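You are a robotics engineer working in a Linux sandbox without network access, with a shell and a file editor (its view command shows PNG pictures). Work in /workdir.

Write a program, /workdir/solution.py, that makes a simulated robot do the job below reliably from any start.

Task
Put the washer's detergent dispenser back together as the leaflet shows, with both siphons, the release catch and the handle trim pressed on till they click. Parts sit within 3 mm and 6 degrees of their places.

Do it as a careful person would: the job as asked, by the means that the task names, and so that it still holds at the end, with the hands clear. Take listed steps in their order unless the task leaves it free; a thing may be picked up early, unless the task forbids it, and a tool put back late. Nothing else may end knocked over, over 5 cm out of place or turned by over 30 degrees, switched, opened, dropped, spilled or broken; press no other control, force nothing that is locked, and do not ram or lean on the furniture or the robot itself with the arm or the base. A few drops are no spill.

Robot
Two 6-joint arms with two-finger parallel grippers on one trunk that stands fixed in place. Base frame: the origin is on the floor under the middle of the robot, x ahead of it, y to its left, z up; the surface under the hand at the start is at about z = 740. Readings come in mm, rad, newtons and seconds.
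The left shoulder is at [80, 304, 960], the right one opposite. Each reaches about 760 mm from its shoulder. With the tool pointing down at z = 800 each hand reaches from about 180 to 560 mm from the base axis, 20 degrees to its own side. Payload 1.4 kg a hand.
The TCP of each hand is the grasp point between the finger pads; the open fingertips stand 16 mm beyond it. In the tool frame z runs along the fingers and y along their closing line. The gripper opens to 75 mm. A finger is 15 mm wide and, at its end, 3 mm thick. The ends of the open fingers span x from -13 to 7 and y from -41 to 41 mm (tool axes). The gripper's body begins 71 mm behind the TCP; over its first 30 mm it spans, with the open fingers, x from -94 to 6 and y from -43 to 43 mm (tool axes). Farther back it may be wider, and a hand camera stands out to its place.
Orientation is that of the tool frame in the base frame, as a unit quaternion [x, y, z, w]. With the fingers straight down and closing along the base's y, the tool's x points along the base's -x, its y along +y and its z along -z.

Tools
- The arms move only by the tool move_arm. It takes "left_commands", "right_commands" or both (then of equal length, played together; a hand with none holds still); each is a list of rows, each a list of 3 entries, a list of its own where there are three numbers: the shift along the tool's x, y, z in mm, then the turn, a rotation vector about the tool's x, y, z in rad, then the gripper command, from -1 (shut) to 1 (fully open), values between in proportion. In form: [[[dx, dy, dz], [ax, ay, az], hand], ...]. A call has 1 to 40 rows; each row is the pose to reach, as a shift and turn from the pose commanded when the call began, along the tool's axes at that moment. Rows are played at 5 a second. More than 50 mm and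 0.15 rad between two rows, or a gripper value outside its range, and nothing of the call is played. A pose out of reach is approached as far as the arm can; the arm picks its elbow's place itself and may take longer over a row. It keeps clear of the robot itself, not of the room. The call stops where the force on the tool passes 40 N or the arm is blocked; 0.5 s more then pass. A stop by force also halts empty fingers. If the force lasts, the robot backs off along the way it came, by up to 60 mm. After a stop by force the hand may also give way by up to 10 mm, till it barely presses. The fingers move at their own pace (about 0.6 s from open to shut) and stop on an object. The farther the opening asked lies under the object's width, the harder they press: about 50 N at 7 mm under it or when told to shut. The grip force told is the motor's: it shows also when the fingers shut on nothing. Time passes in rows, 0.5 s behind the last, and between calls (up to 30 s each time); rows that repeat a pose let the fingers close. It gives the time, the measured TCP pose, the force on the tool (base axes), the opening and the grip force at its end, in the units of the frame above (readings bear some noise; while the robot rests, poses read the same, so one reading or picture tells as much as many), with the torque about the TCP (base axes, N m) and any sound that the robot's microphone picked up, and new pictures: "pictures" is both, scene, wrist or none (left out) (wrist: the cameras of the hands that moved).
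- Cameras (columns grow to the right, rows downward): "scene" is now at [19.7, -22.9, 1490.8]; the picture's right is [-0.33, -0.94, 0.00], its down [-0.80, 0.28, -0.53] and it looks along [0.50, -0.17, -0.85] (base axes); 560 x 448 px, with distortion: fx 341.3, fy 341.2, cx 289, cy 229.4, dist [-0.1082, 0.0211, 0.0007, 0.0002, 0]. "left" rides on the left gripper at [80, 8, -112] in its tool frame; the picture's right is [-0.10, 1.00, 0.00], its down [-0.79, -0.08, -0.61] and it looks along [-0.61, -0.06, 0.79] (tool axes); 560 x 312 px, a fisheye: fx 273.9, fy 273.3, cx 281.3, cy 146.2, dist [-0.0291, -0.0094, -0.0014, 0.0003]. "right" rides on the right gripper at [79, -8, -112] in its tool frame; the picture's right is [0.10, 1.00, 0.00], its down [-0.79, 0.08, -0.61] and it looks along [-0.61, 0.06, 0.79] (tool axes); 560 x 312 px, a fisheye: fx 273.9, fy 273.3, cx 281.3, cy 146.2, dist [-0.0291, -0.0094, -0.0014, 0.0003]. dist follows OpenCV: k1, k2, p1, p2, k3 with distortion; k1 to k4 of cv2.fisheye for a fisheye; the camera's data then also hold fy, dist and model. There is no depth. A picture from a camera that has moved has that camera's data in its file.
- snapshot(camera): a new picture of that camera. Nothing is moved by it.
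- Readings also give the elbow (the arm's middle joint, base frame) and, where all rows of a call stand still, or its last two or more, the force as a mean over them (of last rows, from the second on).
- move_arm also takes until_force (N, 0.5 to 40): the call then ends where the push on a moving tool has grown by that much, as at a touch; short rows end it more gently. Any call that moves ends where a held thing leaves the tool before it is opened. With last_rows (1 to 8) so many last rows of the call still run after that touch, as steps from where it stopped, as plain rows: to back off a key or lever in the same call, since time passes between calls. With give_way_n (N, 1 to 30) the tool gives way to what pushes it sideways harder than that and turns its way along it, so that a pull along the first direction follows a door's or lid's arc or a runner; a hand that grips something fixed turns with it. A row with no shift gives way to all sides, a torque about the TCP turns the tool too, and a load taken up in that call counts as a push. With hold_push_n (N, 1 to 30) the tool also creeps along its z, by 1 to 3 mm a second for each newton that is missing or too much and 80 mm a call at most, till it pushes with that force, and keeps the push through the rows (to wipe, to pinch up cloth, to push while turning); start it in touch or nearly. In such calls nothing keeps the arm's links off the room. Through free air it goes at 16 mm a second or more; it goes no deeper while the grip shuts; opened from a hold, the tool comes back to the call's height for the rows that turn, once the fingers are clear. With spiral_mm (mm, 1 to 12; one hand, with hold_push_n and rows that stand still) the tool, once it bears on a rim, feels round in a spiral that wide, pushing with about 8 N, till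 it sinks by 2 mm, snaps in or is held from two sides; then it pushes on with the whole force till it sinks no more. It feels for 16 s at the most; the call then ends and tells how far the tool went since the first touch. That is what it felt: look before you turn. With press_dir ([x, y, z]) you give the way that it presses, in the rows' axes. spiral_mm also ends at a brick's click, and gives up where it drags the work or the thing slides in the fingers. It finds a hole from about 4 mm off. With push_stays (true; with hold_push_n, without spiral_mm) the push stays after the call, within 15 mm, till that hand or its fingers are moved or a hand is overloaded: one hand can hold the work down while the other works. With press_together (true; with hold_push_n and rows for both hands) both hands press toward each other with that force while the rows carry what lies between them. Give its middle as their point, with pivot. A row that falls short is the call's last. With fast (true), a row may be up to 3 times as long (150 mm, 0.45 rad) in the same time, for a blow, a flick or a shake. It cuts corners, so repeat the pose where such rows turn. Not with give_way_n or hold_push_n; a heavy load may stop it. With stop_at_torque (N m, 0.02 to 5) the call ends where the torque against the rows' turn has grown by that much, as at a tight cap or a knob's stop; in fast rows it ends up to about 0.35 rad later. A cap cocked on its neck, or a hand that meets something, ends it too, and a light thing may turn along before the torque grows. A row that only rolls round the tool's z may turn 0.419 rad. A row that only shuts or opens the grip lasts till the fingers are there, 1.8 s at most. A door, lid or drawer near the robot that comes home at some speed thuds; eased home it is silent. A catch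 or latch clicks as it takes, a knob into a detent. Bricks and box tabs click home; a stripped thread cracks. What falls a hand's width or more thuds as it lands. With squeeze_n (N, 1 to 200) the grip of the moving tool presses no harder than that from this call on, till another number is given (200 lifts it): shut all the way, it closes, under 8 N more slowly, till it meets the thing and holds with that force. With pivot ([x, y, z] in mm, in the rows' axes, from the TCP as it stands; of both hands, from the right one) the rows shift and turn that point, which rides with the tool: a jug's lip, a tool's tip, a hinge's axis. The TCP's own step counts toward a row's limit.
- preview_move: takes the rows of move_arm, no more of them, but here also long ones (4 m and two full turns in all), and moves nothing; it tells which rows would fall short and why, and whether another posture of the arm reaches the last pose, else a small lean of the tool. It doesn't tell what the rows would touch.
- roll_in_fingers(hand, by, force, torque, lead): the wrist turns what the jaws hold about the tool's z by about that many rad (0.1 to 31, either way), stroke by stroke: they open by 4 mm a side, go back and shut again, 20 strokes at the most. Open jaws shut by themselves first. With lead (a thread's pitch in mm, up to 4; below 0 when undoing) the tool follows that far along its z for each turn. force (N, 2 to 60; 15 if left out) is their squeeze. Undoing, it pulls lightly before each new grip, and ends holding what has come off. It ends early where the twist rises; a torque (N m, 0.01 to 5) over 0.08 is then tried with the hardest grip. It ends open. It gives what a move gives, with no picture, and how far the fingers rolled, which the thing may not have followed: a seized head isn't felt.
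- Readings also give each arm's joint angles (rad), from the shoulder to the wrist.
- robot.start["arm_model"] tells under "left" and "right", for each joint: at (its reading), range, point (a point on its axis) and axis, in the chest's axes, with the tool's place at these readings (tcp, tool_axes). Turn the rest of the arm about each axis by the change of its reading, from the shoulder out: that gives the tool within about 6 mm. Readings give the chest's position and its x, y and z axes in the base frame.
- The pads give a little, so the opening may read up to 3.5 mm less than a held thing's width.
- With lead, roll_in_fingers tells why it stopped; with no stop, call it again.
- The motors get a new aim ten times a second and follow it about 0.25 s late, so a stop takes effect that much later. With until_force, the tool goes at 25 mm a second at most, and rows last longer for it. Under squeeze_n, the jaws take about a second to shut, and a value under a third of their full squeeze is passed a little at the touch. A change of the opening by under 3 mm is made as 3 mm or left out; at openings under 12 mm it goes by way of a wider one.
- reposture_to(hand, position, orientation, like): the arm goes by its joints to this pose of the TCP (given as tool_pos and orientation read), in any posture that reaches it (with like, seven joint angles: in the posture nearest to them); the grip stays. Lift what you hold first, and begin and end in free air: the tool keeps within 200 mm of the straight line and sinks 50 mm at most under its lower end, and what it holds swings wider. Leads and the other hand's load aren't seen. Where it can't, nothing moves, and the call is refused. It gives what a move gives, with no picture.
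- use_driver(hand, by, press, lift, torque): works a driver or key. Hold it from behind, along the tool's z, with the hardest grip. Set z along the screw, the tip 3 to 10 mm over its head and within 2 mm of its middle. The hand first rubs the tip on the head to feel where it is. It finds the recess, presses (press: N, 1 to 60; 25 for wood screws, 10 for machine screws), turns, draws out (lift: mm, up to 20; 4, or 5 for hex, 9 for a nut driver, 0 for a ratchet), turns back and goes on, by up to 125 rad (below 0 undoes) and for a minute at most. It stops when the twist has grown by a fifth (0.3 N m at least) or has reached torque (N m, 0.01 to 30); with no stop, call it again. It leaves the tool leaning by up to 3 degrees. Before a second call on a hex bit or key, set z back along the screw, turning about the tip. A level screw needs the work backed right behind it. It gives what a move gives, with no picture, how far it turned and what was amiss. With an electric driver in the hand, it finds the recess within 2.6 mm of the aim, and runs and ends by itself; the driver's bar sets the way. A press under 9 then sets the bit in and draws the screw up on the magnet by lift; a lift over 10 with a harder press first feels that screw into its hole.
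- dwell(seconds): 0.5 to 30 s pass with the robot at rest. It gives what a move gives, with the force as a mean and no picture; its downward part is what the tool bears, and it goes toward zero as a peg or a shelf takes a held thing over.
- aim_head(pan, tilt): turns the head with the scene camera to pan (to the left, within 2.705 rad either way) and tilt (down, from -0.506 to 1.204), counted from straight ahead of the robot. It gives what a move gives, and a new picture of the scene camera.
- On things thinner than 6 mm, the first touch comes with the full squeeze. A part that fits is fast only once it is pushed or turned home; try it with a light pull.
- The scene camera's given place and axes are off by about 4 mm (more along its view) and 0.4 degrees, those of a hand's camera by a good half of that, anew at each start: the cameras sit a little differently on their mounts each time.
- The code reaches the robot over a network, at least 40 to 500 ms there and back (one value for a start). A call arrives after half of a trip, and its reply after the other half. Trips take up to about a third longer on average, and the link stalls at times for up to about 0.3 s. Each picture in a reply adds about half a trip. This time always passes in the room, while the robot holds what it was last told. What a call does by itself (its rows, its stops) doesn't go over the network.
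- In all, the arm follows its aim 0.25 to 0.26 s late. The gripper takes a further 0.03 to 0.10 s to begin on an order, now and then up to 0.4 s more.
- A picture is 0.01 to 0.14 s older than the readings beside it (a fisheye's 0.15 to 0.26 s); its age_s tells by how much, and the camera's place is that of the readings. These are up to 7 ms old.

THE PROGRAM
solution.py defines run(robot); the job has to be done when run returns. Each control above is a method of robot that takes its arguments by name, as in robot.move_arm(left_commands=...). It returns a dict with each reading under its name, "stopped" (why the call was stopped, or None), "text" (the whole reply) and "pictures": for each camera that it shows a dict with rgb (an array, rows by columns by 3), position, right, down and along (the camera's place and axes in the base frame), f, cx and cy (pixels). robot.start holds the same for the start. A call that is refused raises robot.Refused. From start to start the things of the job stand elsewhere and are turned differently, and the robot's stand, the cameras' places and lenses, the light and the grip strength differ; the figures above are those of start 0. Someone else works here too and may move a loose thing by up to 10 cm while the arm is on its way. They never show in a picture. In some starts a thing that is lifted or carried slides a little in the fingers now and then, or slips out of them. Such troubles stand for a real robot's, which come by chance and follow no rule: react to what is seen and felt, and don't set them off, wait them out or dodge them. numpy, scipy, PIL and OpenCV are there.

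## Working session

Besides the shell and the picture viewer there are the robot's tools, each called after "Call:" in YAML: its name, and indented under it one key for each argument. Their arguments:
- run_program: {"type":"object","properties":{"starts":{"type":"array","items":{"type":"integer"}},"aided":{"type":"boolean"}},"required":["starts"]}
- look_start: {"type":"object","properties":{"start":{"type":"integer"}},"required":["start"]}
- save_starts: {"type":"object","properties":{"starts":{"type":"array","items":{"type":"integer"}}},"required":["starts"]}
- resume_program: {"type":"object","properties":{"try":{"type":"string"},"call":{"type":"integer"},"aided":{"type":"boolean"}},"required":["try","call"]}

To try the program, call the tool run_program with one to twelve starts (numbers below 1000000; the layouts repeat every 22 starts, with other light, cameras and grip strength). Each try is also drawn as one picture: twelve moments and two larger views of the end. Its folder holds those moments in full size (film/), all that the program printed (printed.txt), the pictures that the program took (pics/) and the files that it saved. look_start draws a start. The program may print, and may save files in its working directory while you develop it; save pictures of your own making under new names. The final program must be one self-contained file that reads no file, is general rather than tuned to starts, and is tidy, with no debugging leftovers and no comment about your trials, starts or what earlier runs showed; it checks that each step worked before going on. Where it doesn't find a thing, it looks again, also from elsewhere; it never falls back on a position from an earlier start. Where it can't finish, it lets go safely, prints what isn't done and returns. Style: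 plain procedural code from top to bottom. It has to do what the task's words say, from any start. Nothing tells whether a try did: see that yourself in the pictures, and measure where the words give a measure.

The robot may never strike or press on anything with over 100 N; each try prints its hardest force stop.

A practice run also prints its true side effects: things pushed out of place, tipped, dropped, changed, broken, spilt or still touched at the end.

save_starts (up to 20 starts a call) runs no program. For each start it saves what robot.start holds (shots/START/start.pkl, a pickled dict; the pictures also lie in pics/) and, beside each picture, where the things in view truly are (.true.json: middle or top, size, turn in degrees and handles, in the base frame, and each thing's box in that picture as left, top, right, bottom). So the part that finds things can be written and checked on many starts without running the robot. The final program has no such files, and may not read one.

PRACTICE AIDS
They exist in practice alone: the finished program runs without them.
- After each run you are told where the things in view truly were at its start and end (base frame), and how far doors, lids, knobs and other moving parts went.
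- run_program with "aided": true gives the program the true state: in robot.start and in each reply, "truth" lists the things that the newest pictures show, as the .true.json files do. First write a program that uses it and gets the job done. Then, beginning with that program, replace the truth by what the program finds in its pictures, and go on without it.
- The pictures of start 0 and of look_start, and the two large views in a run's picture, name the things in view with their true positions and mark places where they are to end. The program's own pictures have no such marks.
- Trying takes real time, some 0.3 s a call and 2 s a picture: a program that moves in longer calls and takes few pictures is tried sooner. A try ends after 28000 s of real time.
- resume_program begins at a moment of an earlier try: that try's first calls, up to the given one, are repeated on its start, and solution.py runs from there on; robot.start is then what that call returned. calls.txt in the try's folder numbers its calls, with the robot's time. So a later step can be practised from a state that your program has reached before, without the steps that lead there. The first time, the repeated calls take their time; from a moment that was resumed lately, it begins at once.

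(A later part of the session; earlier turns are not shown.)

```bash
cd /workdir; cat src/p8_skills.py
```

```text
# ---------------------------------------------------------------- getting about

def bulk_of(hand):
    """Points all round the hand and what it holds, in the tool's frame."""
    state = hands[hand]
    load = [apply(state['held'], footprint(state['load']))] if state['load'] else []
    return np.concatenate([finger_points(max(state['opening'], state['width'])), BODY_POINTS] + load)


def raised(hand, T, lift):
    """A pose about that much higher, drawn in and leaned as far as the arm needs."""
    if lift <= 0:
        return T
    q = joints_for(hand, shifted(T, Z * lift))[0]
    q += max(0, 0.6 - q[2]) * np.array([0, -0.5, 1, -0.5, 0, 0])
    return tool_for(hand, np.clip(q, JOINT_LOW + 0.08, JOINT_HIGH - 0.08))


def route(hand, start, end, lowest):
    """The lowest way between two poses that clears everything, and by how much it does."""
    points, load = bulk_of(hand), hands[hand]['load']
    top, best = obstacles(all_but(load, *(seated if load == 'dispenser' else ())))[1], (-np.inf, [])
    for level in np.arange(lowest, 220, 32):
        first, last = (raised(hand, T, TABLE_Z + level - apply(true_pose_at(hand, T), points)[:, 2].min()) for T in (start, end))
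        across = arc(hand, first, last)
        clear = headroom(apply(np.array([true_pose_at(hand, T) for T in across]), points), top).min()
        if clear > best[0]:
            rising, sinking = arc(hand, start, first) if first is not start else [], arc(hand, last, end) if last is not end else []
            best = clear, rising + across + sinking
        if clear > 25:
            break
    return best


def park_pose(hand):
    return pose((190, 440 * SIDE[hand], 1000), DOWN)


def has_lost(hand):
    """Whether the thing that the hand took up has left its fingers."""
    state = hands[hand]
    return bool(state['load']) and state['width'] < max(1.0, state['gripped'] - 4)


def go_to(robot, hand, end, pictures='none'):
    """Takes the hand through the free air to a pose as its motors read it, higher up if it is held up on the way."""
    state = hands[hand]
    for lowest in (35, 130):
        start = state['aim']
        clear, path = route(hand, start, end, lowest)
        for swing in (0, -0.5, 0.5) if clear < 15 else ():
            via = turned(pose(arm_base(hand) + (270, 0, 0), DOWN), Z * swing, arm_base(hand))
            there, back = route(hand, start, via, lowest), route(hand, via, end, lowest)
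            if min(there[0], back[0]) > clear + 5:
                clear, path = min(there[0], back[0]), there[1] + back[1]
        LOG('tight route', clear) if clear < 15 else None  # DEV
        reply = play(robot, hand, path + [end] * 2, pictures)
        if not state['short'] or has_lost(hand) or np.linalg.norm((state['read'] - end)[:3, 3]) < 25:
            break
    return reply


def park(robot, hand):
    if np.linalg.norm((hands[hand]['aim'] - park_pose(hand))[:3, 3]) > 15:
        go_to(robot, hand, park_pose(hand))


def travel(robot, hand, target):
    """Takes the tool to a true pose in free air, with the other arm out of the way; gives the view from there."""
    park(robot, OTHER[hand])
    return hand_view(robot, hand, go_to(robot, hand, shifted(reading_for(hand, target), Z * 4), 'wrist'))


def step_to(robot, hand, target, pace=10.0):
    return hand_view(robot, hand, slide(robot, hand, target, pace, 'wrist'))


def upward(T):
    """The steepest way up that keeps a thing between the open fingers of a tool at this pose."""
    return unit(Z - T[:3, 1] * T[2, 1])


def come_again(robot, hand, end, up=Z):
    """Backs off and comes down to a commanded pose always the same way, so that the joints' friction cancels out."""
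    aim = hands[hand]['aim']
    aside = unit(np.cross(Z, end[:3, 3] - arm_base(hand)))
    clear = shifted(aim, up * max(0, end[2, 3] + 3 - aim[2, 3]))
    top, halfway = shifted(end, up * 13 - 3 * aside * np.sign(aside @ places['dispenser'][:3, 1])), shifted(end, up * 6)
    rising = line(hand, aim, clear, 12) + line(hand, clear, top, 12) + [top]
    sinking = line(hand, top, halfway, 5) + line(hand, halfway, end, 5) + [end]
    return hand_view(robot, hand, play(robot, hand, rising + sinking, 'wrist'))


# ---------------------------------------------------------------- looking closely

looked_along = {}  # the lines of sight that were tried on a thing since it was last moved


def viewpoints(hand, target, distance, unseen=()):
    """Tool poses from which the hand's camera has a point in sight, with their lines of sight and a cost."""
    camera = hands[hand]['camera']
    ray = camera[:3, :3] @ (0, -np.sin(12 * DEG), np.cos(12 * DEG))
    R = postures(hand, target, (-15, 0, 15, 30, 45), (-20, 0, 20), (-90, -45, 0, 45, 90))
    far = np.repeat(distance + np.array([0, 40, 90, 150, 230]), len(R))
    R = np.tile(R, (5, 1, 1))
    sight = R @ ray
    T = pose(target - sight * far[:, None] - R @ camera[:3, 3], R)
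    clear = headroom(apply(T, np.concatenate([finger_points(75), BODY_POINTS])), obstacles(places)[1]) > 28
    hidden = headroom(target - sight[:, None] * np.arange(10, 160, 4)[:, None], obstacles(all_but(*unseen))[0]) < 5
    cost = arm_cost(hand, T, 0) + far / 150 + 2 * hidden + 1.5 * (1 + sight[:, 2])
    usable = clear & np.isfinite(cost)
    return T[usable], sight[usable], cost[usable]


def look_from(robot, hand, T):
    hands[hand]['opening'] = 75.0
    view = travel(robot, hand, T)
    see_landmarks(view)
    return view


def calibrate(robot, hand):
    """Looks at the dispenser and the slotted rest from several postures to learn the errors of the arm's joints."""
    visited = []
    while hands[hand]['looks'] < 5 and len(visited) < 7:
        rest_is_near = 'rest' in places and np.linalg.norm(middle_of('rest') - arm_base(hand)) < 720
        name = 'rest' if len(visited) in (2, 3) and rest_is_near else 'dispenser'
        poses, _, cost = viewpoints(hand, middle_of(name), 220, [name, *PARTS])
        if not len(poses):
            visited.append(np.full(6, 9.0))
            continue
        joints = joints_for(hand, poses)[0]
        novelty = np.min([np.linalg.norm((joints - q) * (2, 2, 1, 1, 1.5, 0.7), axis=1) for q in visited], 0) if visited else 0
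        k = np.argmin(cost - 1.5 * np.minimum(novelty, 1.3))
        visited.append(joints[k])
        look_from(robot, hand, poses[k])
        LOG('calib', hand, name, hands[hand]['looks'], places[name][:3, 3], hands[hand]['drift'][:6] / DEG, hands[hand]['drift'][6:])  # DEV
        SHOW(VIEW, 'calib')  # DEV


def mouth_shows(view, name):
    """Whether the end of a part that faces the camera is the one with the hole; gives that and whether it was taken to be."""
    T, height = inv(view['pose']) @ places[name], SHAPE[name]['size'][2]
    end = height * (inv(T)[2, 3] > height / 2)
    spots = [(r * np.cos(a), r * np.sin(a), end) for a in np.arange(16) * np.pi / 8 for r in (1, 2.5, 3.5, 4.5, 5.2)]
    dark, middling, bright = np.percentile(sample(view['colour'].sum(2), project(view, apply(T, spots))), (8, 50, 92))
    LOG('mouth', name, end, '%.2f' % ((bright - dark) / middling))  # DEV
    return bright - dark > 0.6 * middling, end == 0


def recognise(view, name):
    """Finds a loose thing near its known place, however it lies; gives how well it fits and its pose."""
    if is_over_dispenser(name) or is_propped(name, places[name]):
        fit = see(view, name, 10, (-8, 0, 8), 4)
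        if credible(view, name, fit, places[name])[0] > 0.62 and may_lie(name, places[name]):
            return fit, places[name]
    found = [credible(view, name, *locate(view, name, [middle_of(name)], 25, [places[name][2, :3]]))]
    if found[0][0] < 0.85:
        spots = [middle_of(name)] + [spot for spot in likely_spots(view, name)[:3] if np.linalg.norm(spot - middle_of(name)) < 160]
        found.append(credible(view, name, *locate(view, name, spots[:1 if found[0][0] > 0.7 else 4], 30, RESTS[name])))
    fit, T = found[-1] if found[-1][0] > found[0][0] + 0.08 else found[0]
    if fit < 0.8 and name in HUES and len(colour_patch(view, name)):
        found.append(locate_propped(view, name))
    elif fit < 0.8 and name == 'front panel':
        askew, better, _ = best_fit(view, name, [T], pose(apply(T, SHAPE[name]['middle'])), 10, 8, 8)
        found.append((better - 0.1, askew))
    return found[-1] if found[-1][0] > fit + 0.08 else (fit, T)


def inspect(robot, name, rounds=3):
    """Has a close look at how a loose thing lies; gives whether it was there."""
    hand = min(hands, key=lambda hand: np.linalg.norm(middle_of(name) - arm_base(hand)))
    calibrate(robot, hand)
    poses, sight, cost = viewpoints(hand, middle_of(name), 150 if SHAPE[name]['size'].max() < 150 else 215, [name])
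    along = np.abs(sight @ places[name][:3, 2 if name in HOLLOW else 1])
    if name in HOLLOW or name in PLATES:
        cost += (10 if name in HOLLOW else 6) * np.clip(0.6 - along, 0, 1)
    elif name == 'front panel' and places[name][2, 2] > 0.9:
        cost += 6 * np.clip(along - 0.2, 0, 1)  # to see on which side its hooks are
    for _ in range(min(2, len(poses))):
        k = np.argmin(cost + 1.5 * sum(sight @ earlier > 0.85 for earlier in looked_along.setdefault(name, [])))
        looked_along[name].append(sight[k])
        view, before = look_from(robot, hand, poses[k]), places[name]
        fit, T = recognise(view, name)
        LOG('inspect', name, hand, '%.2f' % fit, apply(T, SHAPE[name]['middle']), T[2, :3])  # DEV
        if fit < 0.62:
            SHOW(view, 'unseen')  # DEV
            continue
        place(name, T)
        SHOW(view, 'inspect')  # DEV
        if name == 'dispenser':
            see(view, name, 8, (0,), 2)
        if is_on_guide(name):
            return True
        if name in HOLLOW:
            hollow, expected = mouth_shows(view, name)
            if hollow != expected:
                place(name, T @ pose(Z * SHAPE[name]['size'][2], turn(X * np.pi)))
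        if not is_over_dispenser(name) and not is_propped(name, T):
            settle(name)
        moved = np.linalg.norm(middle_of(name) - apply(before, SHAPE[name]['middle']))
        if rounds > 1 and (moved > 35 or abs(T[:3, 2] @ before[:3, 2]) < 0.87):
            looked_along[name].clear()
            return inspect(robot, name, rounds - 1)
        for other in all_but(name, 'leaflet', 'dispenser', 'rest', *seated):
            near = np.linalg.norm(middle_of(other) - middle_of(name)) < 60 + SHAPE[other]['size'].max() / 2
            if near and not is_over_dispenser(other) and not is_propped(other, places[other]):
                see(view, other, 14, (-5, 0, 5), 2, 0.7)
                settle(other)
        return True
    return False


def survey(robot, names):
    """Looks over the table for things, with the head's camera first and then with those of the hands."""
    for hand in hands:
        park(robot, hand)
    for name in names + list(seated) * ('dispenser' in names):
        places.pop(name, None)
    for pan in (0, 0.45, -0.45):
        if any(name not in places for name in names):
            view = make_view(robot.aim_head(pan=pan, tilt=0.98)['pictures']['scene'])
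            see_table(view)
            see_room(view, [name for name in names if name not in places])
            SHOW(view, 'survey')  # DEV
    for x, y in ((330, -200), (560, -200), (450, -480), (330, 200), (560, 200), (450, 450)):
        hand, missing = 'left' if y > 0 else 'right', [name for name in names if name not in places and name != 'leaflet']
        poses, _, cost = viewpoints(hand, np.array((x, y, TABLE_Z)), 300) if missing and not hands[hand]['load'] else ((), (), ())
        if len(poses):
            view = look_from(robot, hand, poses[cost.argmin()])
            see_room(view, missing)
            SHOW(view, 'sweep')  # DEV


def find(robot, name):
    """Finds out how a loose thing lies now; gives whether it was found."""
    found = False
    for attempt in range(4):
        if attempt or name not in places:
            survey(robot, [name])
        if name not in places:
            if not ruled_out:
                break
            ruled_out.clear()
        elif inspect(robot, name):
            found = True
            break
        elif attempt:
            ruled_out.append(middle_of(name))
    ruled_out.clear()
    return found


# ---------------------------------------------------------------- handling

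def pick(robot, move):
    """Takes a thing up as planned, steering by the hand's camera; gives whether it is in the hand."""
    hand, name = move['hand'], move['name']
    state, anchor = hands[hand], places[name]
    calibrate(robot, hand)
    state['opening'], up, loose = move['opening'], upward(anchor @ move['pick']), 3 if is_propped(name, anchor) else 1
    back = unit(up - (anchor @ move['pick'])[:3, 2])
    view = travel(robot, hand, shifted(anchor @ move['pick'], back * 45))
    see_landmarks(view)
    for k in range(5):
        last = places[name]
        place(name, anchor)
        fit = see(view, name, 12 if k == 0 else 8, (-6, 0, 6) if k == 0 else (0,), loose, 0.4)
        if fit <= 0.4:
            place(name, last)
        target = within_reach(hand, places[name] @ move['pick'])
        LOG('  pick %.2f' % fit, fmt(inv(tool(hand)) @ target), 'anchor', (places[name] - anchor)[:3, 3])  # DEV
        SHOW(view, 'pick')  # DEV
        if fit < (0.45, 0.2, 0, 0, 0)[k] and (fit < 0.3 - k or not colour_shows(view, name)):
            slide(robot, hand, shifted(tool(hand), up * 30))
            return False
        off = (target - tool(hand))[:3, 3]
        if k == 4 or (k > 1 and np.linalg.norm(off[:2]) < 1.8 and abs(off[2]) < 1.2):
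            break
        if k < 2:
            view = step_to(robot, hand, shifted(target, back * 18 * (k == 0)), 10 - 3 * k)
        else:
            view = come_again(robot, hand, lag(hand) @ target, up)
    if np.ptp(apply(places[name], SHAPE[name]['corners'])[:, 2]) < 8:
        touch_down(robot, hand, 3)
    set_jaws(robot, hand, 0)
    looked_along.pop(name, None)
    seen = inv(tool(hand)) @ places[name]
    axes = turn(aligning((seen @ move['held'])[:3, 1], Y)) @ seen[:3, :3]
    grip = pose(apply(seen, move['point']) * (1, 0, 1) - axes @ move['point'], axes)
    state.update(load=name, grip=grip, held=grip, gripped=state['width'], origin=places[name])
    LOG('  shut', state['width'], fmt(grip @ move['held']))  # DEV
    landmarks.pop('rest' if name in PLATES else name, None)
    if abs(state['width'] - move['width']) < 3.5 and not has_lost(hand):
        view = step_to(robot, hand, shifted(tool(hand), Z * (PARTS[name][1] + 15 if is_over_dispenser(name) else 40)))
        if not has_lost(hand):
            see_load(view, just_taken=True)
            LOG('  lifted %.2f' % view['load fit'], state['width'], fmt(state['held'] @ move['held']))  # DEV
            SHOW(view, 'lifted')  # DEV
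            return True
        place(name, state['origin'])
    let_go(robot, hand, move['opening'] - state['width'])
    return False


def drag(robot, name):
    """Draws a thing that is hard to take over the table with the shut fingertips; gives whether there was a way to try."""
    plan = plan_dragging(name)
    if plan is None:
        return False
    hand, touch, way = plan
    calibrate(robot, hand)
    hands[hand]['opening'] = 0.0
    view = travel(robot, hand, shifted(places[name] @ touch, Z * 35))
    for height in (18, 6):
        fit = see(view, name, 12, (-6, 0, 6), 1, 0.4)
        LOG('  drag %.2f' % fit, fmt(inv(tool(hand)) @ places[name] @ touch))  # DEV
        SHOW(view, 'drag')  # DEV
        if fit < 0.3 and height > 10:
            return True
        view = step_to(robot, hand, shifted(within_reach(hand, places[name] @ touch), Z * height), 7)
    SHOW(view, 'drag')  # DEV
    touch_down(robot, hand, 5)
    bear(robot, hand, -Z * 3)
    SHOW(hand_view(robot, hand, {}), 'drag')  # DEV
    slide(robot, hand, shifted(tool(hand), way), 7)
    SHOW(hand_view(robot, hand, {}), 'drag')  # DEV
    play(robot, hand, line(hand, hands[hand]['aim'], shifted(hands[hand]['read'], Z * 45), 10))
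    place(name, shifted(places[name], 0.6 * way))
    looked_along.pop(name, None)
    attempts.pop(('take', name), None)
    return True


def let_go(robot, hand, gap):
    """Opens the fingers by a gap and draws the hand up; gives the view from there."""
    state = hands[hand]
    set_jaws(robot, hand, min(state['width'] + gap + 1.5, 75))
    state['load'] = None
    return step_to(robot, hand, shifted(tool(hand), upward(tool(hand)) * 45))


def put_down(robot, hand, goal, gap):
    """Stands the held thing on the table at a pose."""
    state = hands[hand]
    name = state['load']
    if not has_lost(hand):
        view = travel(robot, hand, shifted(goal, Z * 30) @ inv(state['held']))
    if not has_lost(hand):
        see_load(view)
        LOG('  over spot %.2f' % view['load fit'], state['width'], fmt(state['held'] @ inv(state['grip'])))  # DEV
        SHOW(view, 'over')  # DEV
        slide(robot, hand, shifted(goal, Z * 16) @ inv(state['held']))
        slide(robot, hand, shifted(goal, Z * 4) @ inv(state['held']), 4)
        touch_down(robot, hand, 6)
        LOG('  down', fmt(inv(goal) @ tool(hand) @ state['held']))  # DEV
        place(name, tool(hand) @ state['held'])
        level = state['read'][2, 3]
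        lower(robot, hand, -4)
        # A thin plate stays upright best when it is let go just clear of the table.
        for _ in range(4 * (name in PLATES)):
            if state['read'][2, 3] < level + 1.5:
                lower(robot, hand, -2)
    LOG('LOST', name, state['width']) if has_lost(hand) else None  # DEV
    let_go(robot, hand, gap)
    SHOW(VIEW, 'put')  # DEV
    settle(name)


def roll_trim(robot, hand):
    """Lays the held trim down so far tilted that it tips onto its next face: the one farther from the seam along its side."""
    view = hand_view(robot, hand, {})
    set_screens(view, 'handle trim')
    T = inv(view['pose']) @ places['handle trim']
    points = apply(T, [(x, y, 15) for x in range(-50, 51, 2) for y in range(-5, 6)])
    pixels = project(view, points)
    in_sight = (in_picture(view, pixels) & ~screened(view, T, points)).reshape(-1, 11).all(1)
    streaks = np.abs(np.diff(sample(view['log'].mean(2), pixels).reshape(-1, 11)))[in_sight].sum(0)
    LOG('ROLL', hands[hand]['width'], streaks)  # DEV
    put_down(robot, hand, *plan_laying_by(hand, np.copysign(55 * DEG, streaks @ np.arange(-4.5, 5))))
    attempts.pop(('seat', 'handle trim'), None)


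# ---------------------------------------------------------------- fitting

OFFSET_STEP = 0.25
OFFSETS = (np.moveaxis(np.indices((73, 73)), 0, -1) - 36) * OFFSET_STEP


def off_seat(hand, seat):
    """How far the held part is from its seat, along the dispenser's axes."""
    return (inv(places['dispenser']) @ tool(hand) @ hands[hand]['held'] - seat)[:3, 3]


def tool_over(hand, seat, offset):
    return places['dispenser'] @ shifted(seat, offset) @ inv(hands[hand]['held'])


def finger_room(hand, seat):
    """How far the fingers stay above everything when the part is home as it sits in the hand now."""
    state, T = hands[hand], tool_over(hand, seat, (0, 0, 0))
    clear = headroom(apply(T, finger_points(state['width'] + 3)), heights(all_but(state['load'])))
    LOG('    finger room', clear, arm_cost(hand, T, 0)) if clear < 0 else None  # DEV
    return clear if np.isfinite(arm_cost(hand, T, 0)) else -np.inf


def see_dispenser(view, reach):
    """Measures the dispenser, and by its panel once that is on, as the trim goes there; gives whether it is in its place."""
    fit = see(view, 'dispenser', reach, (-3, 0, 3) if reach > 4 else (0,), 2)
    if fit <= 0.5 and reach < 14:
        fit = see(view, 'dispenser', 14, (-4, 0, 4), 2)
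    if 'front panel' in seated and see(view, 'front panel', 6, (0,), 1, 0.65) > 0.65:
        place('dispenser', places['front panel'] @ inv(seated['front panel']))
        fit += 0.3
    view['fit'] = fit  # DEV
    return fit > 0.5


def see_both(view, seat, reach=4.0):
    """Measures the held part and the dispenser; gives whether both are still there."""
    hand = view['hand']
    if has_lost(hand):
        return False
    found = see_dispenser(view, reach)
    see_load(view, off_seat(hand, seat)[2] > PARTS[hands[hand]['load']][1] - 4)
    LOG('  ins %.2f %.2f' % (view['fit'], view['load fit']), off_seat(hand, seat), to_step(inv(places['dispenser'] @ seat) @ tool(hand) @ hands[hand]['held'])[3:] / DEG, 'hand', hands[hand]['width'], fmt(hands[hand]['held'] @ inv(hands[hand]['grip'])))  # DEV
    SHOW(view, 'ins')  # DEV
    return found


def likeliest_spot(landings, sinks, error, sight, play):
    """Where the guide most likely is, given where the part came down so far and what share of the way in it sank there.

    Pictures err mostly along the line of sight, so an error in the guide's height also tells of one sideways.
    """
    away = OFFSETS - 0.7 * np.clip(error, -4, 4) * sight[:2] / max(sight[2], 60)
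    along, across = away @ unit(sight[:2]), away @ unit(np.cross(Z, sight)[:2])
    scatters = (0.8, 1.9, 1.0), (0.2, 3.5, 2.5)
    odds = sum(share / (a * b) * np.exp(-0.5 * ((along / a) ** 2 + (across / b) ** 2)) for share, a, b in scatters)
    for landing, sink in zip(landings, sinks):
        distance = np.linalg.norm((OFFSETS - landing[:2]) / play, axis=-1)
        slips_in, catches = (0.01 + 0.92 / (1 + np.exp(5 * (distance - reach))) for reach in (1, 2))
        odds = odds * (slips_in if sink > 1 else (0.05 + catches) * (1 - slips_in / 2) if sink > 0.6 else 1 - slips_in)
    odds = cv2.GaussianBlur(odds, (0, 0), sigmaX=0.7 * play[1] / OFFSET_STEP, sigmaY=0.7 * play[0] / OFFSET_STEP)
    return OFFSETS[np.unravel_index(odds.argmax(), odds.shape)]


def seek(robot, hand, seat, view):
    """Taps the part lightly on its guide, spot by spot, till it sinks onto it; gives the height it sank from, or None."""
    state = hands[hand]
    _, entry, play = PARTS[state['load']]
    landings, spot, level, tries, drop = [], np.zeros(2), entry - 2.0, 0, 0.55 * min(entry, 8)
    while len(landings) < 30:
        if not see_both(view, seat) or finger_room(hand, seat) < -3 - 0.3 * entry:
            break
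        hover, trim, tries = off_seat(hand, seat), lag(hand), tries + 1
        if hover[2] > max(level, entry) + 19:  # something beside the guide holds the part up
            break
        if tries > 3 or (np.linalg.norm(hover[:2] - spot) < 0.3 + 0.4 * tries + 0.6 * bool(landings) and hover[2] < max(level, entry) + 8):
            lower(robot, hand, hover[2] - level + 5)
            if level - 5.5 < off_seat(hand, seat)[2] < level - 1 + 3 * (not landings):
                lower(robot, hand, 4)
            landed = off_seat(hand, seat)
            LOG('  tap', spot, landed, 'level %.1f' % level)  # DEV
            if landed[2] < level - drop:
                return level
            landings.append((hover + landed) / 2 * (1, 1, 0) + Z * landed[2])
            tops = np.array(landings)[:, 2]
            top = np.median(tops[tops > tops.max() - 2.5])
            sight = (inv(places['dispenser']) @ view['pose'])[:3, 3] - seat[:3, 3] - Z * entry
            level, tries = max(top, entry - 2 - len(landings)), 0
            spot = likeliest_spot(landings, (level - tops) / drop, (top - entry) * (top > entry - 3.5), sight, play)
        view = come_again(robot, hand, trim @ tool_over(hand, seat, (*spot, max(level, entry) + 5)))
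    return None


def press(robot, hand, most, travel_left):
    """Presses straight down, harder and harder and with a little sway, till it clicks or gives way; then eases off."""
    state = hands[hand]
    start, first, aside = state['aim'], state['read'][:3, 3], np.zeros(3)
    for k, newtons in enumerate(np.arange(5, most + 6, 2.5)):
        if heard['click']:
            break
        sway = 1.5 * np.array([np.cos(2.4 * k), np.sin(2.4 * k), 0])
        felt = bear(robot, hand, aside + sway - Z * newtons)
        aside += 0.5 * (felt + sway) * (1, 1, 0)
        moved = state['read'][:3, 3] - first
        LOG('  press %.0f' % newtons, felt, moved, heard['click'])  # DEV
        if state['short'] or felt[2] > most or -moved[2] > travel_left + 0.25 * newtons or np.linalg.norm(moved[:2]) > 8:
            break
    if not state['short']:
        eased = shifted(start, state['read'][:3, 3] - first)
        play(robot, hand, line(hand, state['aim'], eased, 8) + [eased] * 2)


def insert(robot, hand, seat):
    """Brings the held part down its guide in the dispenser; gives whether it got there."""
    name, entry = hands[hand]['load'], PARTS[hands[hand]['load']][1]
    standoff = -Y * 11 * (name == 'front panel')  # keeps its lower edge off the dispenser's rim
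    for attempt in range(2):
        view = travel(robot, hand, tool_over(hand, seat, standoff + Z * (entry + 25)))
        see_landmarks(view)
        if see_both(view, seat, 14):
            break
        if has_lost(hand) or attempt:
            return False
        survey(robot, ['dispenser'])
        if 'dispenser' not in places or finger_room(hand, seat) == -np.inf:
            return False
    landmarks.pop('dispenser', None)
    heard['click'] = False
    level = seek(robot, hand, seat, step_to(robot, hand, tool_over(hand, seat, standoff + Z * (entry + 5))))
    if level is not None:
        home = np.clip(level - entry, 0, 4)  # the pictures put the seat as much too low as they do the guide's top
        slide(robot, hand, shifted(tool(hand), -places['dispenser'][:3, 2] * (off_seat(hand, seat)[2] - home)), 4)
        touch_down(robot, hand, 4)
        if off_seat(hand, seat)[2] > home + 4.5 and finger_room(hand, seat) > 0:
            press(robot, hand, 8, off_seat(hand, seat)[2])
            touch_down(robot, hand, 3)
        see_both(hand_view(robot, hand, {}), seat)
        off = off_seat(hand, seat)
        if not has_lost(hand) and off[2] < home + max(5, 0.5 * entry) and np.linalg.norm(off[:2]) < 6:
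            lower(robot, hand, -5)
            return True
    slide(robot, hand, shifted(tool(hand), Z * max(10, entry + 20 - off_seat(hand, seat)[2])), 6)
    return False


def press_on_top(robot, hand, name, seat):
    """Presses a part that sits on its guide home with the shut fingertips."""
    set_jaws(robot, hand, 0)
    axes, view = tool(hand)[:3, :3], hand_view(robot, hand, {})
    tip = axes @ (1.5 - np.clip(40 * axes[2, 0], -4, 4), 0, 16)
    for height in (20, 8, 8):
        see_dispenser(view, 6)
        target = pose(apply(places['dispenser'] @ seat, Z * (SHAPE[name]['size'][2] + height)) - tip, axes)
        view = come_again(robot, hand, lag(hand) @ target)
    SHOW(view, 'top')  # DEV
    touch_down(robot, hand, 6)
    press(robot, hand, 33, 3)
    lower(robot, hand, -5)
    return step_to(robot, hand, shifted(tool(hand), Z * 50))


def see_on_seat(view, name, seat):
    """Looks for a part on its seat, then above it and askew; gives how well it fits and whether it is home."""
    home = places['dispenser'] @ seat
    set_screens(view, name)
    frame = pose(apply(home, SHAPE[name]['middle']))
    T, fit, _ = best_fit(view, name, [home], frame, 5, (1.7, 1.7, 1), (0.4, 0.4, 5))
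    for lift in np.arange(3, PARTS[name][1] + 4, 6) if fit < 0.75 else ():
        other, better, _ = best_fit(view, name, [shifted(home, Z * lift)], frame, 8, (3, 3, 3), (4, 4, 6))
        if better > max(fit + 0.2, 0.6):
            T, fit = other, better - 0.1
    place(name, T)
    off = to_step(inv(home) @ T)
    LOG('  home? %s %.2f' % (name, fit), fmt(to_pose(off)))  # DEV
    SHOW(view, 'home')  # DEV
    return fit, np.linalg.norm(off[:2]) < 5.5 and off[2] < 3.5 and np.linalg.norm(off[3:]) < 6 * DEG


def sits_home(robot, hand, view, name, seat):
    """Whether the part is seen on its seat, in this view or else in others; its place is noted as it is seen."""
    poses, sight, cost = viewpoints(hand, apply(places['dispenser'] @ seat, SHAPE[name]['middle']), 170, [name, 'dispenser'])
    for attempt in range(3):
        fit, home = see_on_seat(view, name, seat) if see_dispenser(view, 8) else (0, False)
        if (home and fit > 0.55 - 0.1 * attempt) or (attempt and fit > 0.6) or attempt == 2 or not len(poses):
            return home and fit > 0.3
        k = cost.argmin()
        cost += 2 * (sight @ sight[k] > 0.85)
        view = look_from(robot, hand, poses[k])


def square_up(robot, hand, view, name, seat, gap):
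    """Grips a part again that has turned on its peg as it was let go, which turns it back into line."""
    for _ in range(3):
        if heard['click'] or not see_dispenser(view, 8) or see_on_seat(view, name, seat)[0] < 0.6:
            break
        if abs(to_step(inv(places['dispenser'] @ seat) @ places[name])[5]) < 2.5 * DEG:
            break
        LOG('SQUARE')  # DEV
        for height in (20, 2.5):
            come_again(robot, hand, lag(hand) @ tool_over(hand, seat, Z * height))
        SHOW(VIEW, 'square')  # DEV
        set_jaws(robot, hand, 0)
        view = let_go(robot, hand, gap)


def make_fast(robot, hand, seat, gap):
    """Lets go of the part in its guide and sees to it that it is home; gives whether it is."""
    name = hands[hand]['load']
    place(name, places['dispenser'] @ seat)
    view = let_go(robot, hand, gap)
    if name not in CLICKING:
        return sits_home(robot, hand, view, name, seat)
    if name == 'release catch':
        square_up(robot, hand, view, name, seat, gap)
    for _ in range(3):
        if not heard['click']:
            view = press_on_top(robot, hand, name, seat)
    if see_dispenser(view, 8):
        see_on_seat(view, name, seat)
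    return heard['click']
```

```bash
cd /workdir; cat src/p7_planning.py
```

```text
# ---------------------------------------------------------------- planning

def finger_outline():
    """Points on one finger, with y counted outward from its pad."""
    points = []
    for z in (16, 12, 8, 4, 0, -4, -9, -14, -20, -26, -32, -38, -44, -50):
        back, thick = np.interp(-z, -FINGER[:, 0], FINGER[:, 1]), 2 + 0.39 * (16 - z)
        points += [(back, 0, z), (7.2, 0, z)] + [(x, thick, z) for x in np.linspace(back, 7.2, int((7.2 - back) / 9) + 2)]
    return np.array(points)


FINGER_POINTS = finger_outline()
PAD_POINTS = np.array([(x, 0, z) for x in (-4, -1, 2, 5) for z in (16, 14, 12, 9, 6)])
BODY_POINTS = np.concatenate([skin((-98, 8, -52, 52, -100, -56), 22), skin((66, 96, -22, 22, -130, -98), 22),
                              skin((8, 66, -20, 20, -125, -104), 30), skin((-85, 0, -40, 40, -260, -130), 45)])
DISPENSER_GROUND = skin((-96, 96, -112, 96, 0, 0), 12)
STEP_COST, HARD_TO_TAKE = 1.2, 5.5
LEAST_STEEP = -0.3  # how far down the fingers have to point at least
grasps = {}
attempts = {}  # for the steps 'take' and 'seat' on a thing: the hand and its axes in each attempt since the last that worked


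def finger_points(openings):
    points = FINGER_POINTS + np.asarray(openings, float)[..., None, None] * Y / 2
    return np.concatenate([points, points * (1, -1, 1)], -2)


def grasps_of(name):
    """All ways to hold a thing: the tool's pose in the thing's frame, the point held, the width there and a cost."""
    if name not in grasps:
        found = []
        for point, axis, width, cost in HOLDS[name]:
            for closing in (np.array(axis), -np.array(axis)):
                back = Y if closing[2] else Z
                for angle in np.arange(-180, 180, 10) if name in HOLLOW or closing[2] else np.arange(-130, 131, 10):
                    R = np.array([np.cross(back, closing), closing, -back]).T @ turn(Y * angle * DEG)
                    for depth in (2, 4.5, 7, 10):
                        T = pose(point + R[:, 2] * (depth - 16), R)
                        points = np.concatenate([finger_points(width + 4), finger_points(width + 16), BODY_POINTS])
                        if not within(SHAPE[name]['bulk'] + (-1.2, 1.2) * 3, apply(T, points)).any():
                            found.append((T, point, width, cost + 0.03 * (10 - depth)))
        grasps[name] = dict(zip(('tool', 'point', 'width', 'cost'), map(np.array, zip(*found))))
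    return grasps[name]


def obstacles(things):
    """Height maps in which the things are widened by a little and by a good margin."""
    top = heights(things)
    return cv2.dilate(top, disc(2)), cv2.dilate(top, disc(12))


def all_but(*names):
    return {name: T for name, T in places.items() if name not in names}


def headroom(points, top):
    return (points[..., 2] - top[cells(points)]).min(-1)


def postures(hand, target, leans, sides, rolls):
    """The tool's axes for an arm that points at a target, leaned outward and aside and rolled by so many degrees."""
    swing = turn(Z * np.arctan2(*(target - arm_base(hand))[1::-1]))
    return np.array([swing @ turn(-Y * lean * DEG) @ turn(X * side * DEG) @ DOWN @ turn(Z * roll * DEG)
                     for lean in leans for side in sides for roll in rolls])


def arm_cost(hand, T, lift):
    """How awkward it is for the arm to reach these tool poses and to rise from them."""
    joints, margin = room_to_move(hand, T)
    margin = np.minimum(margin, room_to_move(hand, shifted(T, Z * lift))[1])
    lean, across = np.arccos(np.clip(-T[..., 2, 2], -1, 1)), np.clip(np.abs(joints[..., 0]) - 0.85, 0, 2) / 0.4
    return np.where(margin > 0.06, (lean / (55 * DEG)) ** 2 + across ** 2 + 1.2 * np.clip(1 - margin / 0.3, 0, 1) ** 2, np.inf)


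def crowding(T, widths, maps, gaps):
    """How tight it is round the hand at these poses, and by how much the fingers can best open there."""
    costs, best = np.full(len(T), np.inf), np.zeros(len(T))
    for first in range(0, len(T), 500):
        some = np.arange(first, min(first + 500, len(T)))
        body = headroom(apply(T[some], BODY_POINTS), maps[1])
        some, body = some[body > 6], body[body > 6]
        for gap in gaps:
            points = apply(T[some], finger_points(np.minimum(widths[some] + gap, 75)))
            free = headroom(points, maps[0]) > 1.0
            some, body, points = some[free], body[free], points[free]
            costs[some] = 0.4 * (headroom(points, maps[1]) < 0) + 0.5 * np.clip(1 - body / 25, 0, 1) + 0.05 * (gaps[-1] - gap)
            best[some] = gap
    return costs, best


def off_the_table(T, widths, most):
    """These poses of the tool, raised by so much at most to keep its fingertips off the table."""
    return shifted(T, Z * np.clip(TABLE_Z + 1.2 - apply(T, finger_points(widths + 8))[..., 2].min(1), 0, most)[:, None])


def slim_bite(name, by, tools):
    """A cost for grasps, with the tool at these poses in the thing's frame, in which a pad gets little more than an edge."""
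    grasp, boxes = grasps_of(name), SHAPE[name]['bulk']
    point, across = grasp['point'][by, None], np.abs(grasp['tool'][by, None, :3, 1]) < 0.9
    held = ((point > boxes[:, 0::2] - 1) & (point < boxes[:, 1::2] + 1)).all(-1)
    wanted = np.minimum(np.where(across, (boxes[:, 1::2] - boxes[:, 0::2]) / 2, np.inf).min(-1), 8)
    bites = []
    for sign in (-1, 1):
        pad = apply(tools, PAD_POINTS + sign * Y * grasp['width'][by, None, None] / 2)[:, :, None]
        inside = np.where(across[:, None], np.minimum(pad - boxes[:, 0::2], boxes[:, 1::2] - pad), np.inf).min(-1).max(1)
        bites.append(np.where(held, inside / wanted, -1).max(1))
    return 8 * np.clip(1 - np.minimum(*bites), 0, 2) ** 2


def from_above(name, thing, propped):
    """The grasps in which the fingers point down. They close level too, unless there may be room under the thing."""
    T = thing @ grasps_of(name)['tool']
    return np.nonzero((T[:, 2, 2] < LEAST_STEEP) & ((np.abs(T[:, 2, 1]) < 0.06) | propped | (name == 'front panel')))[0]


def failures(step, name, T):
    """For each hand and pose of the tool: how often a step on a thing has failed with the tool turned about so."""
    return sum(np.equal(list(hands), hand)[:, None] & (np.sum(axes * T[..., :3, :3], (-2, -1)) > 1 + 2 * np.cos(30 * DEG))
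               for hand, axes in attempts.get((step, name), ()))


def holding_costs(name, poses, maps, lift=45, propped=False):
    """For each hand, pose of the thing and grasp: the cost of holding it so. Also the gap for the fingers."""
    grasp = grasps_of(name)
    costs, gap = np.full((2, len(poses), len(grasp['cost'])), np.inf, np.float32), np.zeros((len(poses), len(grasp['cost'])), np.float32)
    for at, thing in enumerate(poses):
        T, by = thing @ grasp['tool'], from_above(name, thing, propped)
        arm = np.array([arm_cost(hand, T[by], lift) for hand in hands])
        by, arm = by[np.isfinite(arm).any(0)], arm[:, np.isfinite(arm).any(0)]
        T = off_the_table(T[by], grasp['width'][by], 7) if name in PLATES else T[by]
        tight, gap[at, by] = crowding(T, grasp['width'][by], maps, (8, 16, 24))
        costs[:, at, by] = arm + tight + grasp['cost'][by] / 2
    return costs, gap


def picking_costs(name, maps):
    """For each hand and grasp: the cost of taking the thing from its place, the tool's pose on it and the opening.

    Out at the arm's reach the fingers may meet a loose thing askew; it then turns into line as they shut.
    A plate that lies flat is taken by the very tips.
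    """
    grasp, place = grasps_of(name), places[name]
    lift, propped = 55 if name in PLATES else 40, is_propped(name, place)
    costs, gap = holding_costs(name, place[None], maps, lift, propped)
    T = place @ grasp['tool']
    tools = inv(place) @ off_the_table(T, grasp['width'], 7 * (name in PLATES))
    costs, tools, opening = costs[:, 0], np.array([tools] * 2), np.array([grasp['width'] + gap[0]] * 2)
    usable = from_above(name, place, propped)
    yaws, tilts = (np.union1d(angles, np.negative(angles)) for angles in SKEWS.get(name, ((0,), (0,))))
    point, along = apply(place, grasp['point'][usable]), unit(np.cross(T[usable, :3, 1], Z))
    for awkward, yaw, tilt in sorted((0.8 + (yaw / 25) ** 2 + (tilt / 15) ** 2, yaw, tilt) for yaw in yaws for tilt in tilts):
        if awkward > costs.min() + 2.4:
            break
        R = turn(Z * yaw * DEG) @ turn(along * tilt * DEG)
        askew = pose(point - (R @ point[..., None])[..., 0], R) @ T[usable]
        wide = grasp['width'][usable] + 0.5 * (abs(yaw) + abs(tilt))
        askew = off_the_table(askew, wide, 7 if name in PLATES else 2.5 + abs(tilt) / 6)
        tight, gap = crowding(askew, wide, maps, (8, 16))
        slim = slim_bite(name, usable, inv(place) @ askew)
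        for k, hand in enumerate(hands):
            cost = arm_cost(hand, askew, lift) + tight + grasp['cost'][usable] / 2 + awkward + slim
            better = cost < costs[k, usable]
            chosen = usable[better]
            costs[k, chosen], tools[k, chosen], opening[k, chosen] = cost[better], inv(place) @ askew[better], (wide + gap)[better]
    return costs + failures('take', name, place @ tools), tools, np.minimum(opening, 75)


def seats_of(name):
    """The poses in the dispenser's frame in which the part is home."""
    count = 12 if name in SIPHONS else 1 if name == 'front panel' else 2
    return pose(PARTS[name][0], turn(np.arange(count)[:, None] * Z * 2 * np.pi / count))


def seat_crowding(name):
    """For each seat and grasp: how tight it is round the hand in the dispenser, and the gap that the fingers can open by."""
    body, order, grasp = pose((500, 0, TABLE_Z)), list(PARTS), grasps_of(name)
    things = {other: body @ seats_of(other)[0] for other in order[:order.index(name)]}
    top = heights(dict(things, dispenser=body), np.full(MAP_SHAPE, TABLE_Z, np.float32))
    T = shifted((body @ seats_of(name)[:, None] @ grasp['tool']).reshape(-1, 4, 4), -Z * 4)
    costs, gap = np.full(len(T), np.inf), np.zeros(len(T))
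    upright = T[:, 2, 2] < (-0.9 if name in CLICKING else -0.5)
    widths = np.tile(grasp['width'], len(seats_of(name)))[upright]
    costs[upright], gap[upright] = crowding(T[upright], widths, (cv2.dilate(top, disc(1)), cv2.dilate(top, disc(10))), (1, 5, 9))
    costs[gap < 5] = np.inf
    return costs.reshape(-1, len(grasp['cost'])), gap.reshape(-1, len(grasp['cost']))


def seating_costs(name, bodies, maps):
    """For each hand, pose of the dispenser, seat and grasp: the cost of fitting the part so."""
    grasp, (tight, _) = grasps_of(name), seat_crowding(name)
    seat, by = np.nonzero(np.isfinite(tight))
    tools, back = np.unique((seats_of(name)[seat] @ grasp['tool'][by]).round(4) + 0.0, axis=0, return_inverse=True)
    costs = np.zeros((2, len(bodies), len(tools)), np.float32)
    for at, body in enumerate(bodies):
        T = body @ tools
        lean = np.arccos(np.clip(-T[:, 2, 2], -1, 1))
        blocked = headroom(apply(T, BODY_POINTS[::3]), maps[1]) < 6
        for k, hand in enumerate(hands):
            cost = arm_cost(hand, T, PARTS[name][1] + 35) + (lean / (30 * DEG)) ** 2
            if name in CLICKING:
                # To press, the arm needs short levers, and room toward the trunk for the pose that it is then sent to.
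                out = np.linalg.norm((T[:, :3, 3] - arm_base(hand))[:, :2], axis=-1)
                cost += (out / 480) ** 2 + np.clip((345 - T[:, 0, 3]) / 22, 0, 5) ** 2
            costs[k, at] = np.where(blocked, np.inf, cost)
    return costs[:, :, back.ravel()] + (tight[seat, by] + grasp['cost'][by]).astype(np.float32), seat, by


def footprint(name):
    low, high = SHAPE[name]['corners'].min(0), SHAPE[name]['corners'].max(0)
    return skin(np.c_[low, high], max(12, SHAPE[name]['size'].max() / 12))


def distance_to(mask):
    return cv2.distanceTransform((~mask).astype(np.uint8), cv2.DIST_L2, 3) * CELL


def room_to_take_plates():
    """The cells that a hand covers low down when it takes the plates, which may stand far out, in the easiest way."""
    mask = np.zeros(MAP_SHAPE, bool)
    for name in PLATES:
        if name in places and name not in seated:
            costs, tools, _ = picking_costs(name, obstacles(all_but('dispenser', *PARTS)))
            points = apply(places[name] @ tools[np.unravel_index(costs.argmin(), costs.shape)], BODY_POINTS)
            if np.isfinite(costs.min()) and points[:, 2].min() < TABLE_Z + 95:
                mask |= ground_under(points[points[:, 2] < TABLE_Z + 95])
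    return mask


def free_poses(name, keep_clear):
    """Ways to put the part down on bare table, with a cost for being near other things or walls."""
    space = distance_to((heights(all_but(name)) > TABLE_Z) | ~room['bare'] | keep_clear)
    spots = [(x, y) for x in range(250, 620, 45) for y in range(-495, 500, 45) if space[cells(np.array((x, y)))] > 25]
    ups = [up for up in RESTS[name] if up[2] > places[name][2, 2] - 0.3]
    poses = np.array([resting(name, up, yaw, spot) for spot in spots for up in ups for yaw in np.arange(12) * np.pi / 6]).reshape(-1, 4, 4)
    gap, walls = space[cells(apply(poses, footprint(name)))].min(1), distance_to(room['floor'] > 1000)[cells(poses[:, :3, 3])]
    costs = np.where(gap > 18, np.clip(1 - gap / 60, 0, 1) + np.clip(2.5 - walls / 60, 0, 2) + 1.5 * (name in PLATES), np.inf)
    chosen = np.random.default_rng(0).permutation(np.nonzero(np.isfinite(costs))[0])[:600]
    return poses[chosen], costs[chosen]


def cheapest_chain(pick, put, remaining, extra):
    """The first move of the cheapest chain of moves; gives its whole cost, the hand, the grasp and the pose's number.

    A chain ends at a pose for what remains to be done from there, and each pose on the way costs its extra.
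    """
    for _ in range(3):
        onward = (put + (remaining + extra)[:, None]).min(1)
        remaining = np.minimum(remaining, (put + onward[:, None]).min((0, 2)) + STEP_COST)
    total = pick[:, None] + put + (remaining + extra)[:, None]
    hand, at, by = np.unravel_index(total.argmin(), total.shape)
    return total.min(), hand, by, at


def move_of(name, picking, hand, by, goal, gap, home):
    grasp = grasps_of(name)
    return {'name': name, 'hand': list(hands)[hand], 'pick': picking[1][hand, by], 'opening': picking[2][hand, by],
            'held': grasp['tool'][by], 'point': grasp['point'][by], 'width': grasp['width'][by], 'goal': goal, 'gap': gap, 'home': home}


def plan_part(name, body, keep_clear=None):
    """The next move that brings a part toward its seat in the dispenser at this pose, or only aside from some cells."""
    maps, aside = obstacles(all_but(name)), keep_clear is not None
    picking = picking_costs(name, maps)
    seating, seat, by = seating_costs(name, body[None], obstacles(all_but('dispenser', name, *(PARTS if aside else seated))))
    seating[:, 0] += 0.7 * failures('seat', name, body @ seats_of(name)[seat] @ grasps_of(name)['tool'][by])
    direct = picking[0][:, by] + seating[:, 0]
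    best, move = np.inf, None
    if not aside and np.isfinite(direct).any():
        best, (hand, k) = direct.min(), np.unravel_index(direct.argmin(), direct.shape)
        move = move_of(name, picking, hand, by[k], seats_of(name)[seat[k]], seat_crowding(name)[1][seat[k], by[k]], True)
    if best > picking[0].min() + seating.min() + STEP_COST + 0.6 or aside:
        poses, extra = free_poses(name, room_to_take_plates() | (keep_clear if aside else False))
        if len(poses):
            put, gap = holding_costs(name, poses, maps)
            remaining = (put[:, :, by] + seating).min((0, 2)) + STEP_COST
            cost, hand, grasp, at = cheapest_chain(picking[0], put, np.minimum(remaining, 50 if aside else np.inf), extra)
            if cost < best:
                best, move = cost, move_of(name, picking, hand, grasp, poses[at], gap[at, grasp], False)
    LOG('plan', name, '%.1f' % best, describe(move))  # DEV
    return move


def fingertip_poses(name):
    """Ways to rest the shut fingertips on top of a thing, best first: rows of cost, hand and the tool's pose."""
    sides = places[name][:3, :3] * SHAPE[name]['size']
    spots = middle_of(name) + np.outer((0, -0.2, 0.2), sides[:, np.linalg.norm(sides[:2], axis=0).argmax()])
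    spots[:, 2] = cv2.dilate(heights({name: places[name]}), disc(2))[cells(spots)]
    around, whole, found = obstacles(all_but(name))[0], obstacles(places)[1], []
    for hand in hands:
        R = postures(hand, spots[0], range(0, 71, 5), (-10, 0, 10), range(-115, 116, 23))
        tips = R @ (1.5, 0, 16) * (1, 1, 0) + Z * (finger_points(0) @ R[:, 2].T).min(0)[:, None]
        for spot, off_middle in zip(spots, (0, 0.7, 0.7)):
            T = pose(spot - tips, R)
            body = headroom(apply(T, BODY_POINTS), whole)
            cost = arm_cost(hand, T, 35) + off_middle + np.clip(1 - body / 15, 0, 1)
            usable = np.isfinite(cost) & (body > 3) & (headroom(apply(T, finger_points(0)), around) > 1)
            found += [(cost[k], hand, T[k]) for k in np.nonzero(usable)[0]]
    return sorted(found, key=lambda row: row[0])[:60]


def plan_dragging(name):
    """How to draw a low thing that is hard to take to where that is easier: the hand, its pose on the thing and the way."""
    start, maps = places[name], obstacles(all_but(name))
    body, points = apply(start, footprint(name)), np.concatenate([finger_points(0), BODY_POINTS])
    hardship = picking_costs(name, maps)[0].min() + 2 * len(attempts.get(('take', name), ()))
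    if hardship < HARD_TO_TAKE or body[:, 2].max() > TABLE_Z + 40 or is_over_dispenser(name):
        return None
    best, plan, touches = np.inf, None, fingertip_poses(name)
    for way in [turn(Z * angle) @ X * length for angle in np.arange(12) * np.pi / 6 for length in (45, 90)]:
        steps = np.linspace(0.3, 1, 6)[:, None, None] * way
        if (maps[0][cells(body + steps)] > body[:, 2].min() + 3).any() or not room['table'][cells(body + 1.3 * way)].all():
            continue
        free = [row for row in touches if np.isfinite(arm_cost(row[1], shifted(row[2], way), 35))
                and headroom(apply(row[2], points) + steps, maps[0]).min() > 1]
        if free:
            cost, hand, touch = free[0]
            places[name] = shifted(start, way)
            cost += min(picking_costs(name, maps)[0].min(), 20) + 2 * np.mean(~room['bare'][cells(body + way)])
            cost += np.linalg.norm(middle_of(name) - arm_base(hand)) / 200
            places[name] = start
            if cost < best:
                best, plan = cost, (hand, inv(start) @ touch, way)
    LOG('plan drag', name, '%.1f' % best, len(touches), plan and (plan[0], lean_of(start @ plan[1]), room_to_move(plan[0], start @ plan[1]), plan[2]))  # DEV
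    return plan


def plan_laying_by(hand, tilt=0):
    """A free place where the hand can put down what it holds, at a tilt about its x, and the gap that the fingers can open by."""
    state = hands[hand]
    poses, costs = free_poses(state['load'], room_to_take_plates())
    poses = shifted(poses @ pose(axes=turn(X * tilt)), Z * abs(np.sin(tilt)) * SHAPE[state['load']]['size'][1] / 2)
    T = shifted(poses, Z * (2 + 6 * abs(tilt))) @ inv(state['held'])
    tight, gap = crowding(T, np.full(len(T), state['width']), obstacles(all_but(state['load'])), (8, 16, 24))
    costs = costs + tight + arm_cost(hand, T, 45)
    return (poses[costs.argmin()], gap[costs.argmin()]) if np.isfinite(costs).any() else (state['origin'], 8)


def in_the_way(mask):
    """The loose parts that lie on or by some cells."""
    space = distance_to(mask)
    loose = [name for name in PARTS if name in places and name not in seated]
    return [name for name in loose if space[cells(apply(places[name], footprint(name)))].min() < 18]


def plan_dispenser(worth):
    """The next move toward the pose where the dispenser is best worked on, if that is worth so much."""
    todo, needed = [name for name in PARTS if name not in seated], room_to_take_plates()
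    fixed = obstacles(all_but('dispenser', *PARTS))
    space = distance_to((fixed[0] > TABLE_Z) | ~room['table'] | needed)
    bodies = np.array([resting('dispenser', Z, yaw, (x, y)) for x in range(280, 530, 30) for y in range(-320, 321, 40)
                       for yaw in np.arange(18) * np.pi / 9])
    bodies = np.concatenate([places['dispenser'][None], bodies[space[cells(apply(bodies, DISPENSER_GROUND))].min(1) > 12]])
    ground = cells(apply(bodies, DISPENSER_GROUND))
    work, extra = 40.0 * needed[ground].any(1), np.full(len(bodies), STEP_COST)
    for name in todo:
        seating, _, by = seating_costs(name, bodies, fixed)
        pick = picking_costs(name, obstacles(all_but(name)))[0] if name in places else np.zeros((2, len(grasps_of(name)['cost'])))
        easiest = np.minimum(pick.min(1), 8)
        regrasped = np.minimum(easiest + STEP_COST + 1, easiest[::-1] + STEP_COST + 2.5) + 3 * (name in PLATES)
        work += np.minimum((np.minimum(pick[:, by], regrasped[:, None])[:, None] + seating).min((0, 2)), 40)
        if name in places:
            gap = distance_to(ground_under(apply(places[name], footprint(name))))[ground].min(1)
            work += 0.5 * np.clip(1 - gap / 50, 0, 1)
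            extra += (gap < 18) * (8 if name in PLATES else 4 if name == 'front panel' else 1.5)
    picking = picking_costs('dispenser', obstacles(all_but('dispenser')))
    put, gap = holding_costs('dispenser', bodies, fixed)
    cost, hand, by, at = cheapest_chain(picking[0], put, work, extra)
    LOG('work pose: stay %.1f move %.1f there %.1f' % (work[0], cost, work[at]))  # DEV
    if cost + worth >= work[0]:
        return None
    move = move_of('dispenser', picking, hand, by, bodies[at], gap[at, by], False)
    LOG(describe(move))  # DEV
    return move
```

```bash
cd /workdir; grep -n "PARTS = " -A16 src/p2_shapes.py; grep -vE '^\.{100}' runs/039_347/printed.txt | grep -nE "inspect gel|over spot|down|shut|lifted|plan|PLAN|drag|SEATED" | sed -n 1,140p | cut -c1-190
```

```text
115:PARTS = {
116-    'blue siphon': ((11, 52, 7.5), 27.5, (1.1, 1.1)),
117-    'green siphon': ((55.25, 56, 7.5), 27.5, (1.1, 1.1)),
118-    'softener cover': ((11, 49, 44), 6, (1.3, 1.5)),
119-    'release catch': ((-44.25, 81.3, 40), 9, (1.0, 1.0)),
120-    'gel flap': ((-44.25, 45, 3), 47, (2.0, 1.0)),
121-    'bleach baffle': ((55.25, 12, 3), 47, (2.0, 1.0)),
122-    'front panel': ((0, -103.6, 1.5), 22, (1.5, 1.1)),
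123-    'handle trim': ((0, -103.8, 67.5), 7, (1.0, 0.9)),
124-}
125-HOLLOW = SIPHONS + ('release catch',)
126-CLICKING = HOLLOW + ('handle trim',)
127-# Where the fingers can hold a thing: the point between their pads, their closing line, the width there, and a cost.
128-SIPHON_HOLDS = [((0, 0, z), (np.cos(a), np.sin(a), 0), 18, 0) for z in (31, 22) for a in np.arange(6) * np.pi / 6] + [((0, 0, 4), Y, 18, 0)]
129-PLATE_HOLDS = [((0, 0, 57), Y, 4, 0), ((0, 0, 56), X, 22, 0.6), ((0, 0, 60), X, 22, 1.0)]
130-LYING_PANEL_HOLDS = [((x, 18, 53), X, 8, 5) for x in (-55, 55)] + [((x, 0, 33), Z, 66, 2 + abs(x) / 40) for x in (-80, 0, 80)]
131-HOLDS = {grep: runs/039_347/printed.txt: No such file or directory
```

```bash
cd /workdir; ls runs | tail -14; ls runs/039*347* ; cat tmp/mv.py | head -40
```

```text
038_start327
038_start329
039_start330
039_start331
039_start332
039_start334
039_start335
039_start336
039_start338
039_start343
039_start344
039_start345
039_start347
039_start350
calls.pkl
calls.txt
film
film.png
pics
printed.txt
solution.py
views.pkl
import sys; A=sys.argv; __name__='x'; exec(open('/workdir/dev/view.py').read())
# mv.py size cols RUN:idx,idx:name[%*!] ...
ims=[]; cache={}
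for a in A[3:]:
    run,idx,spec=a.split(':'); raw=spec.endswith('!'); spec=spec.rstrip('!'); full=spec.endswith('*'); pad=45 if spec.endswith('%') else 14; spec=spec.rstrip('*%')
    if run not in cache: cache={run:views(run.replace('_','_start'))}
    for i in idx.split(','):
        v=revive(cache[run][int(i)]); ims.append(show(v,[named(k) for k in spec.split('+')],int(A[1]),'%s %s %s'%(run,i,v['tag']),raw,full,pad))
cv2.imwrite('/workdir/tmp/v.png',tile(ims,int(A[2])))
```

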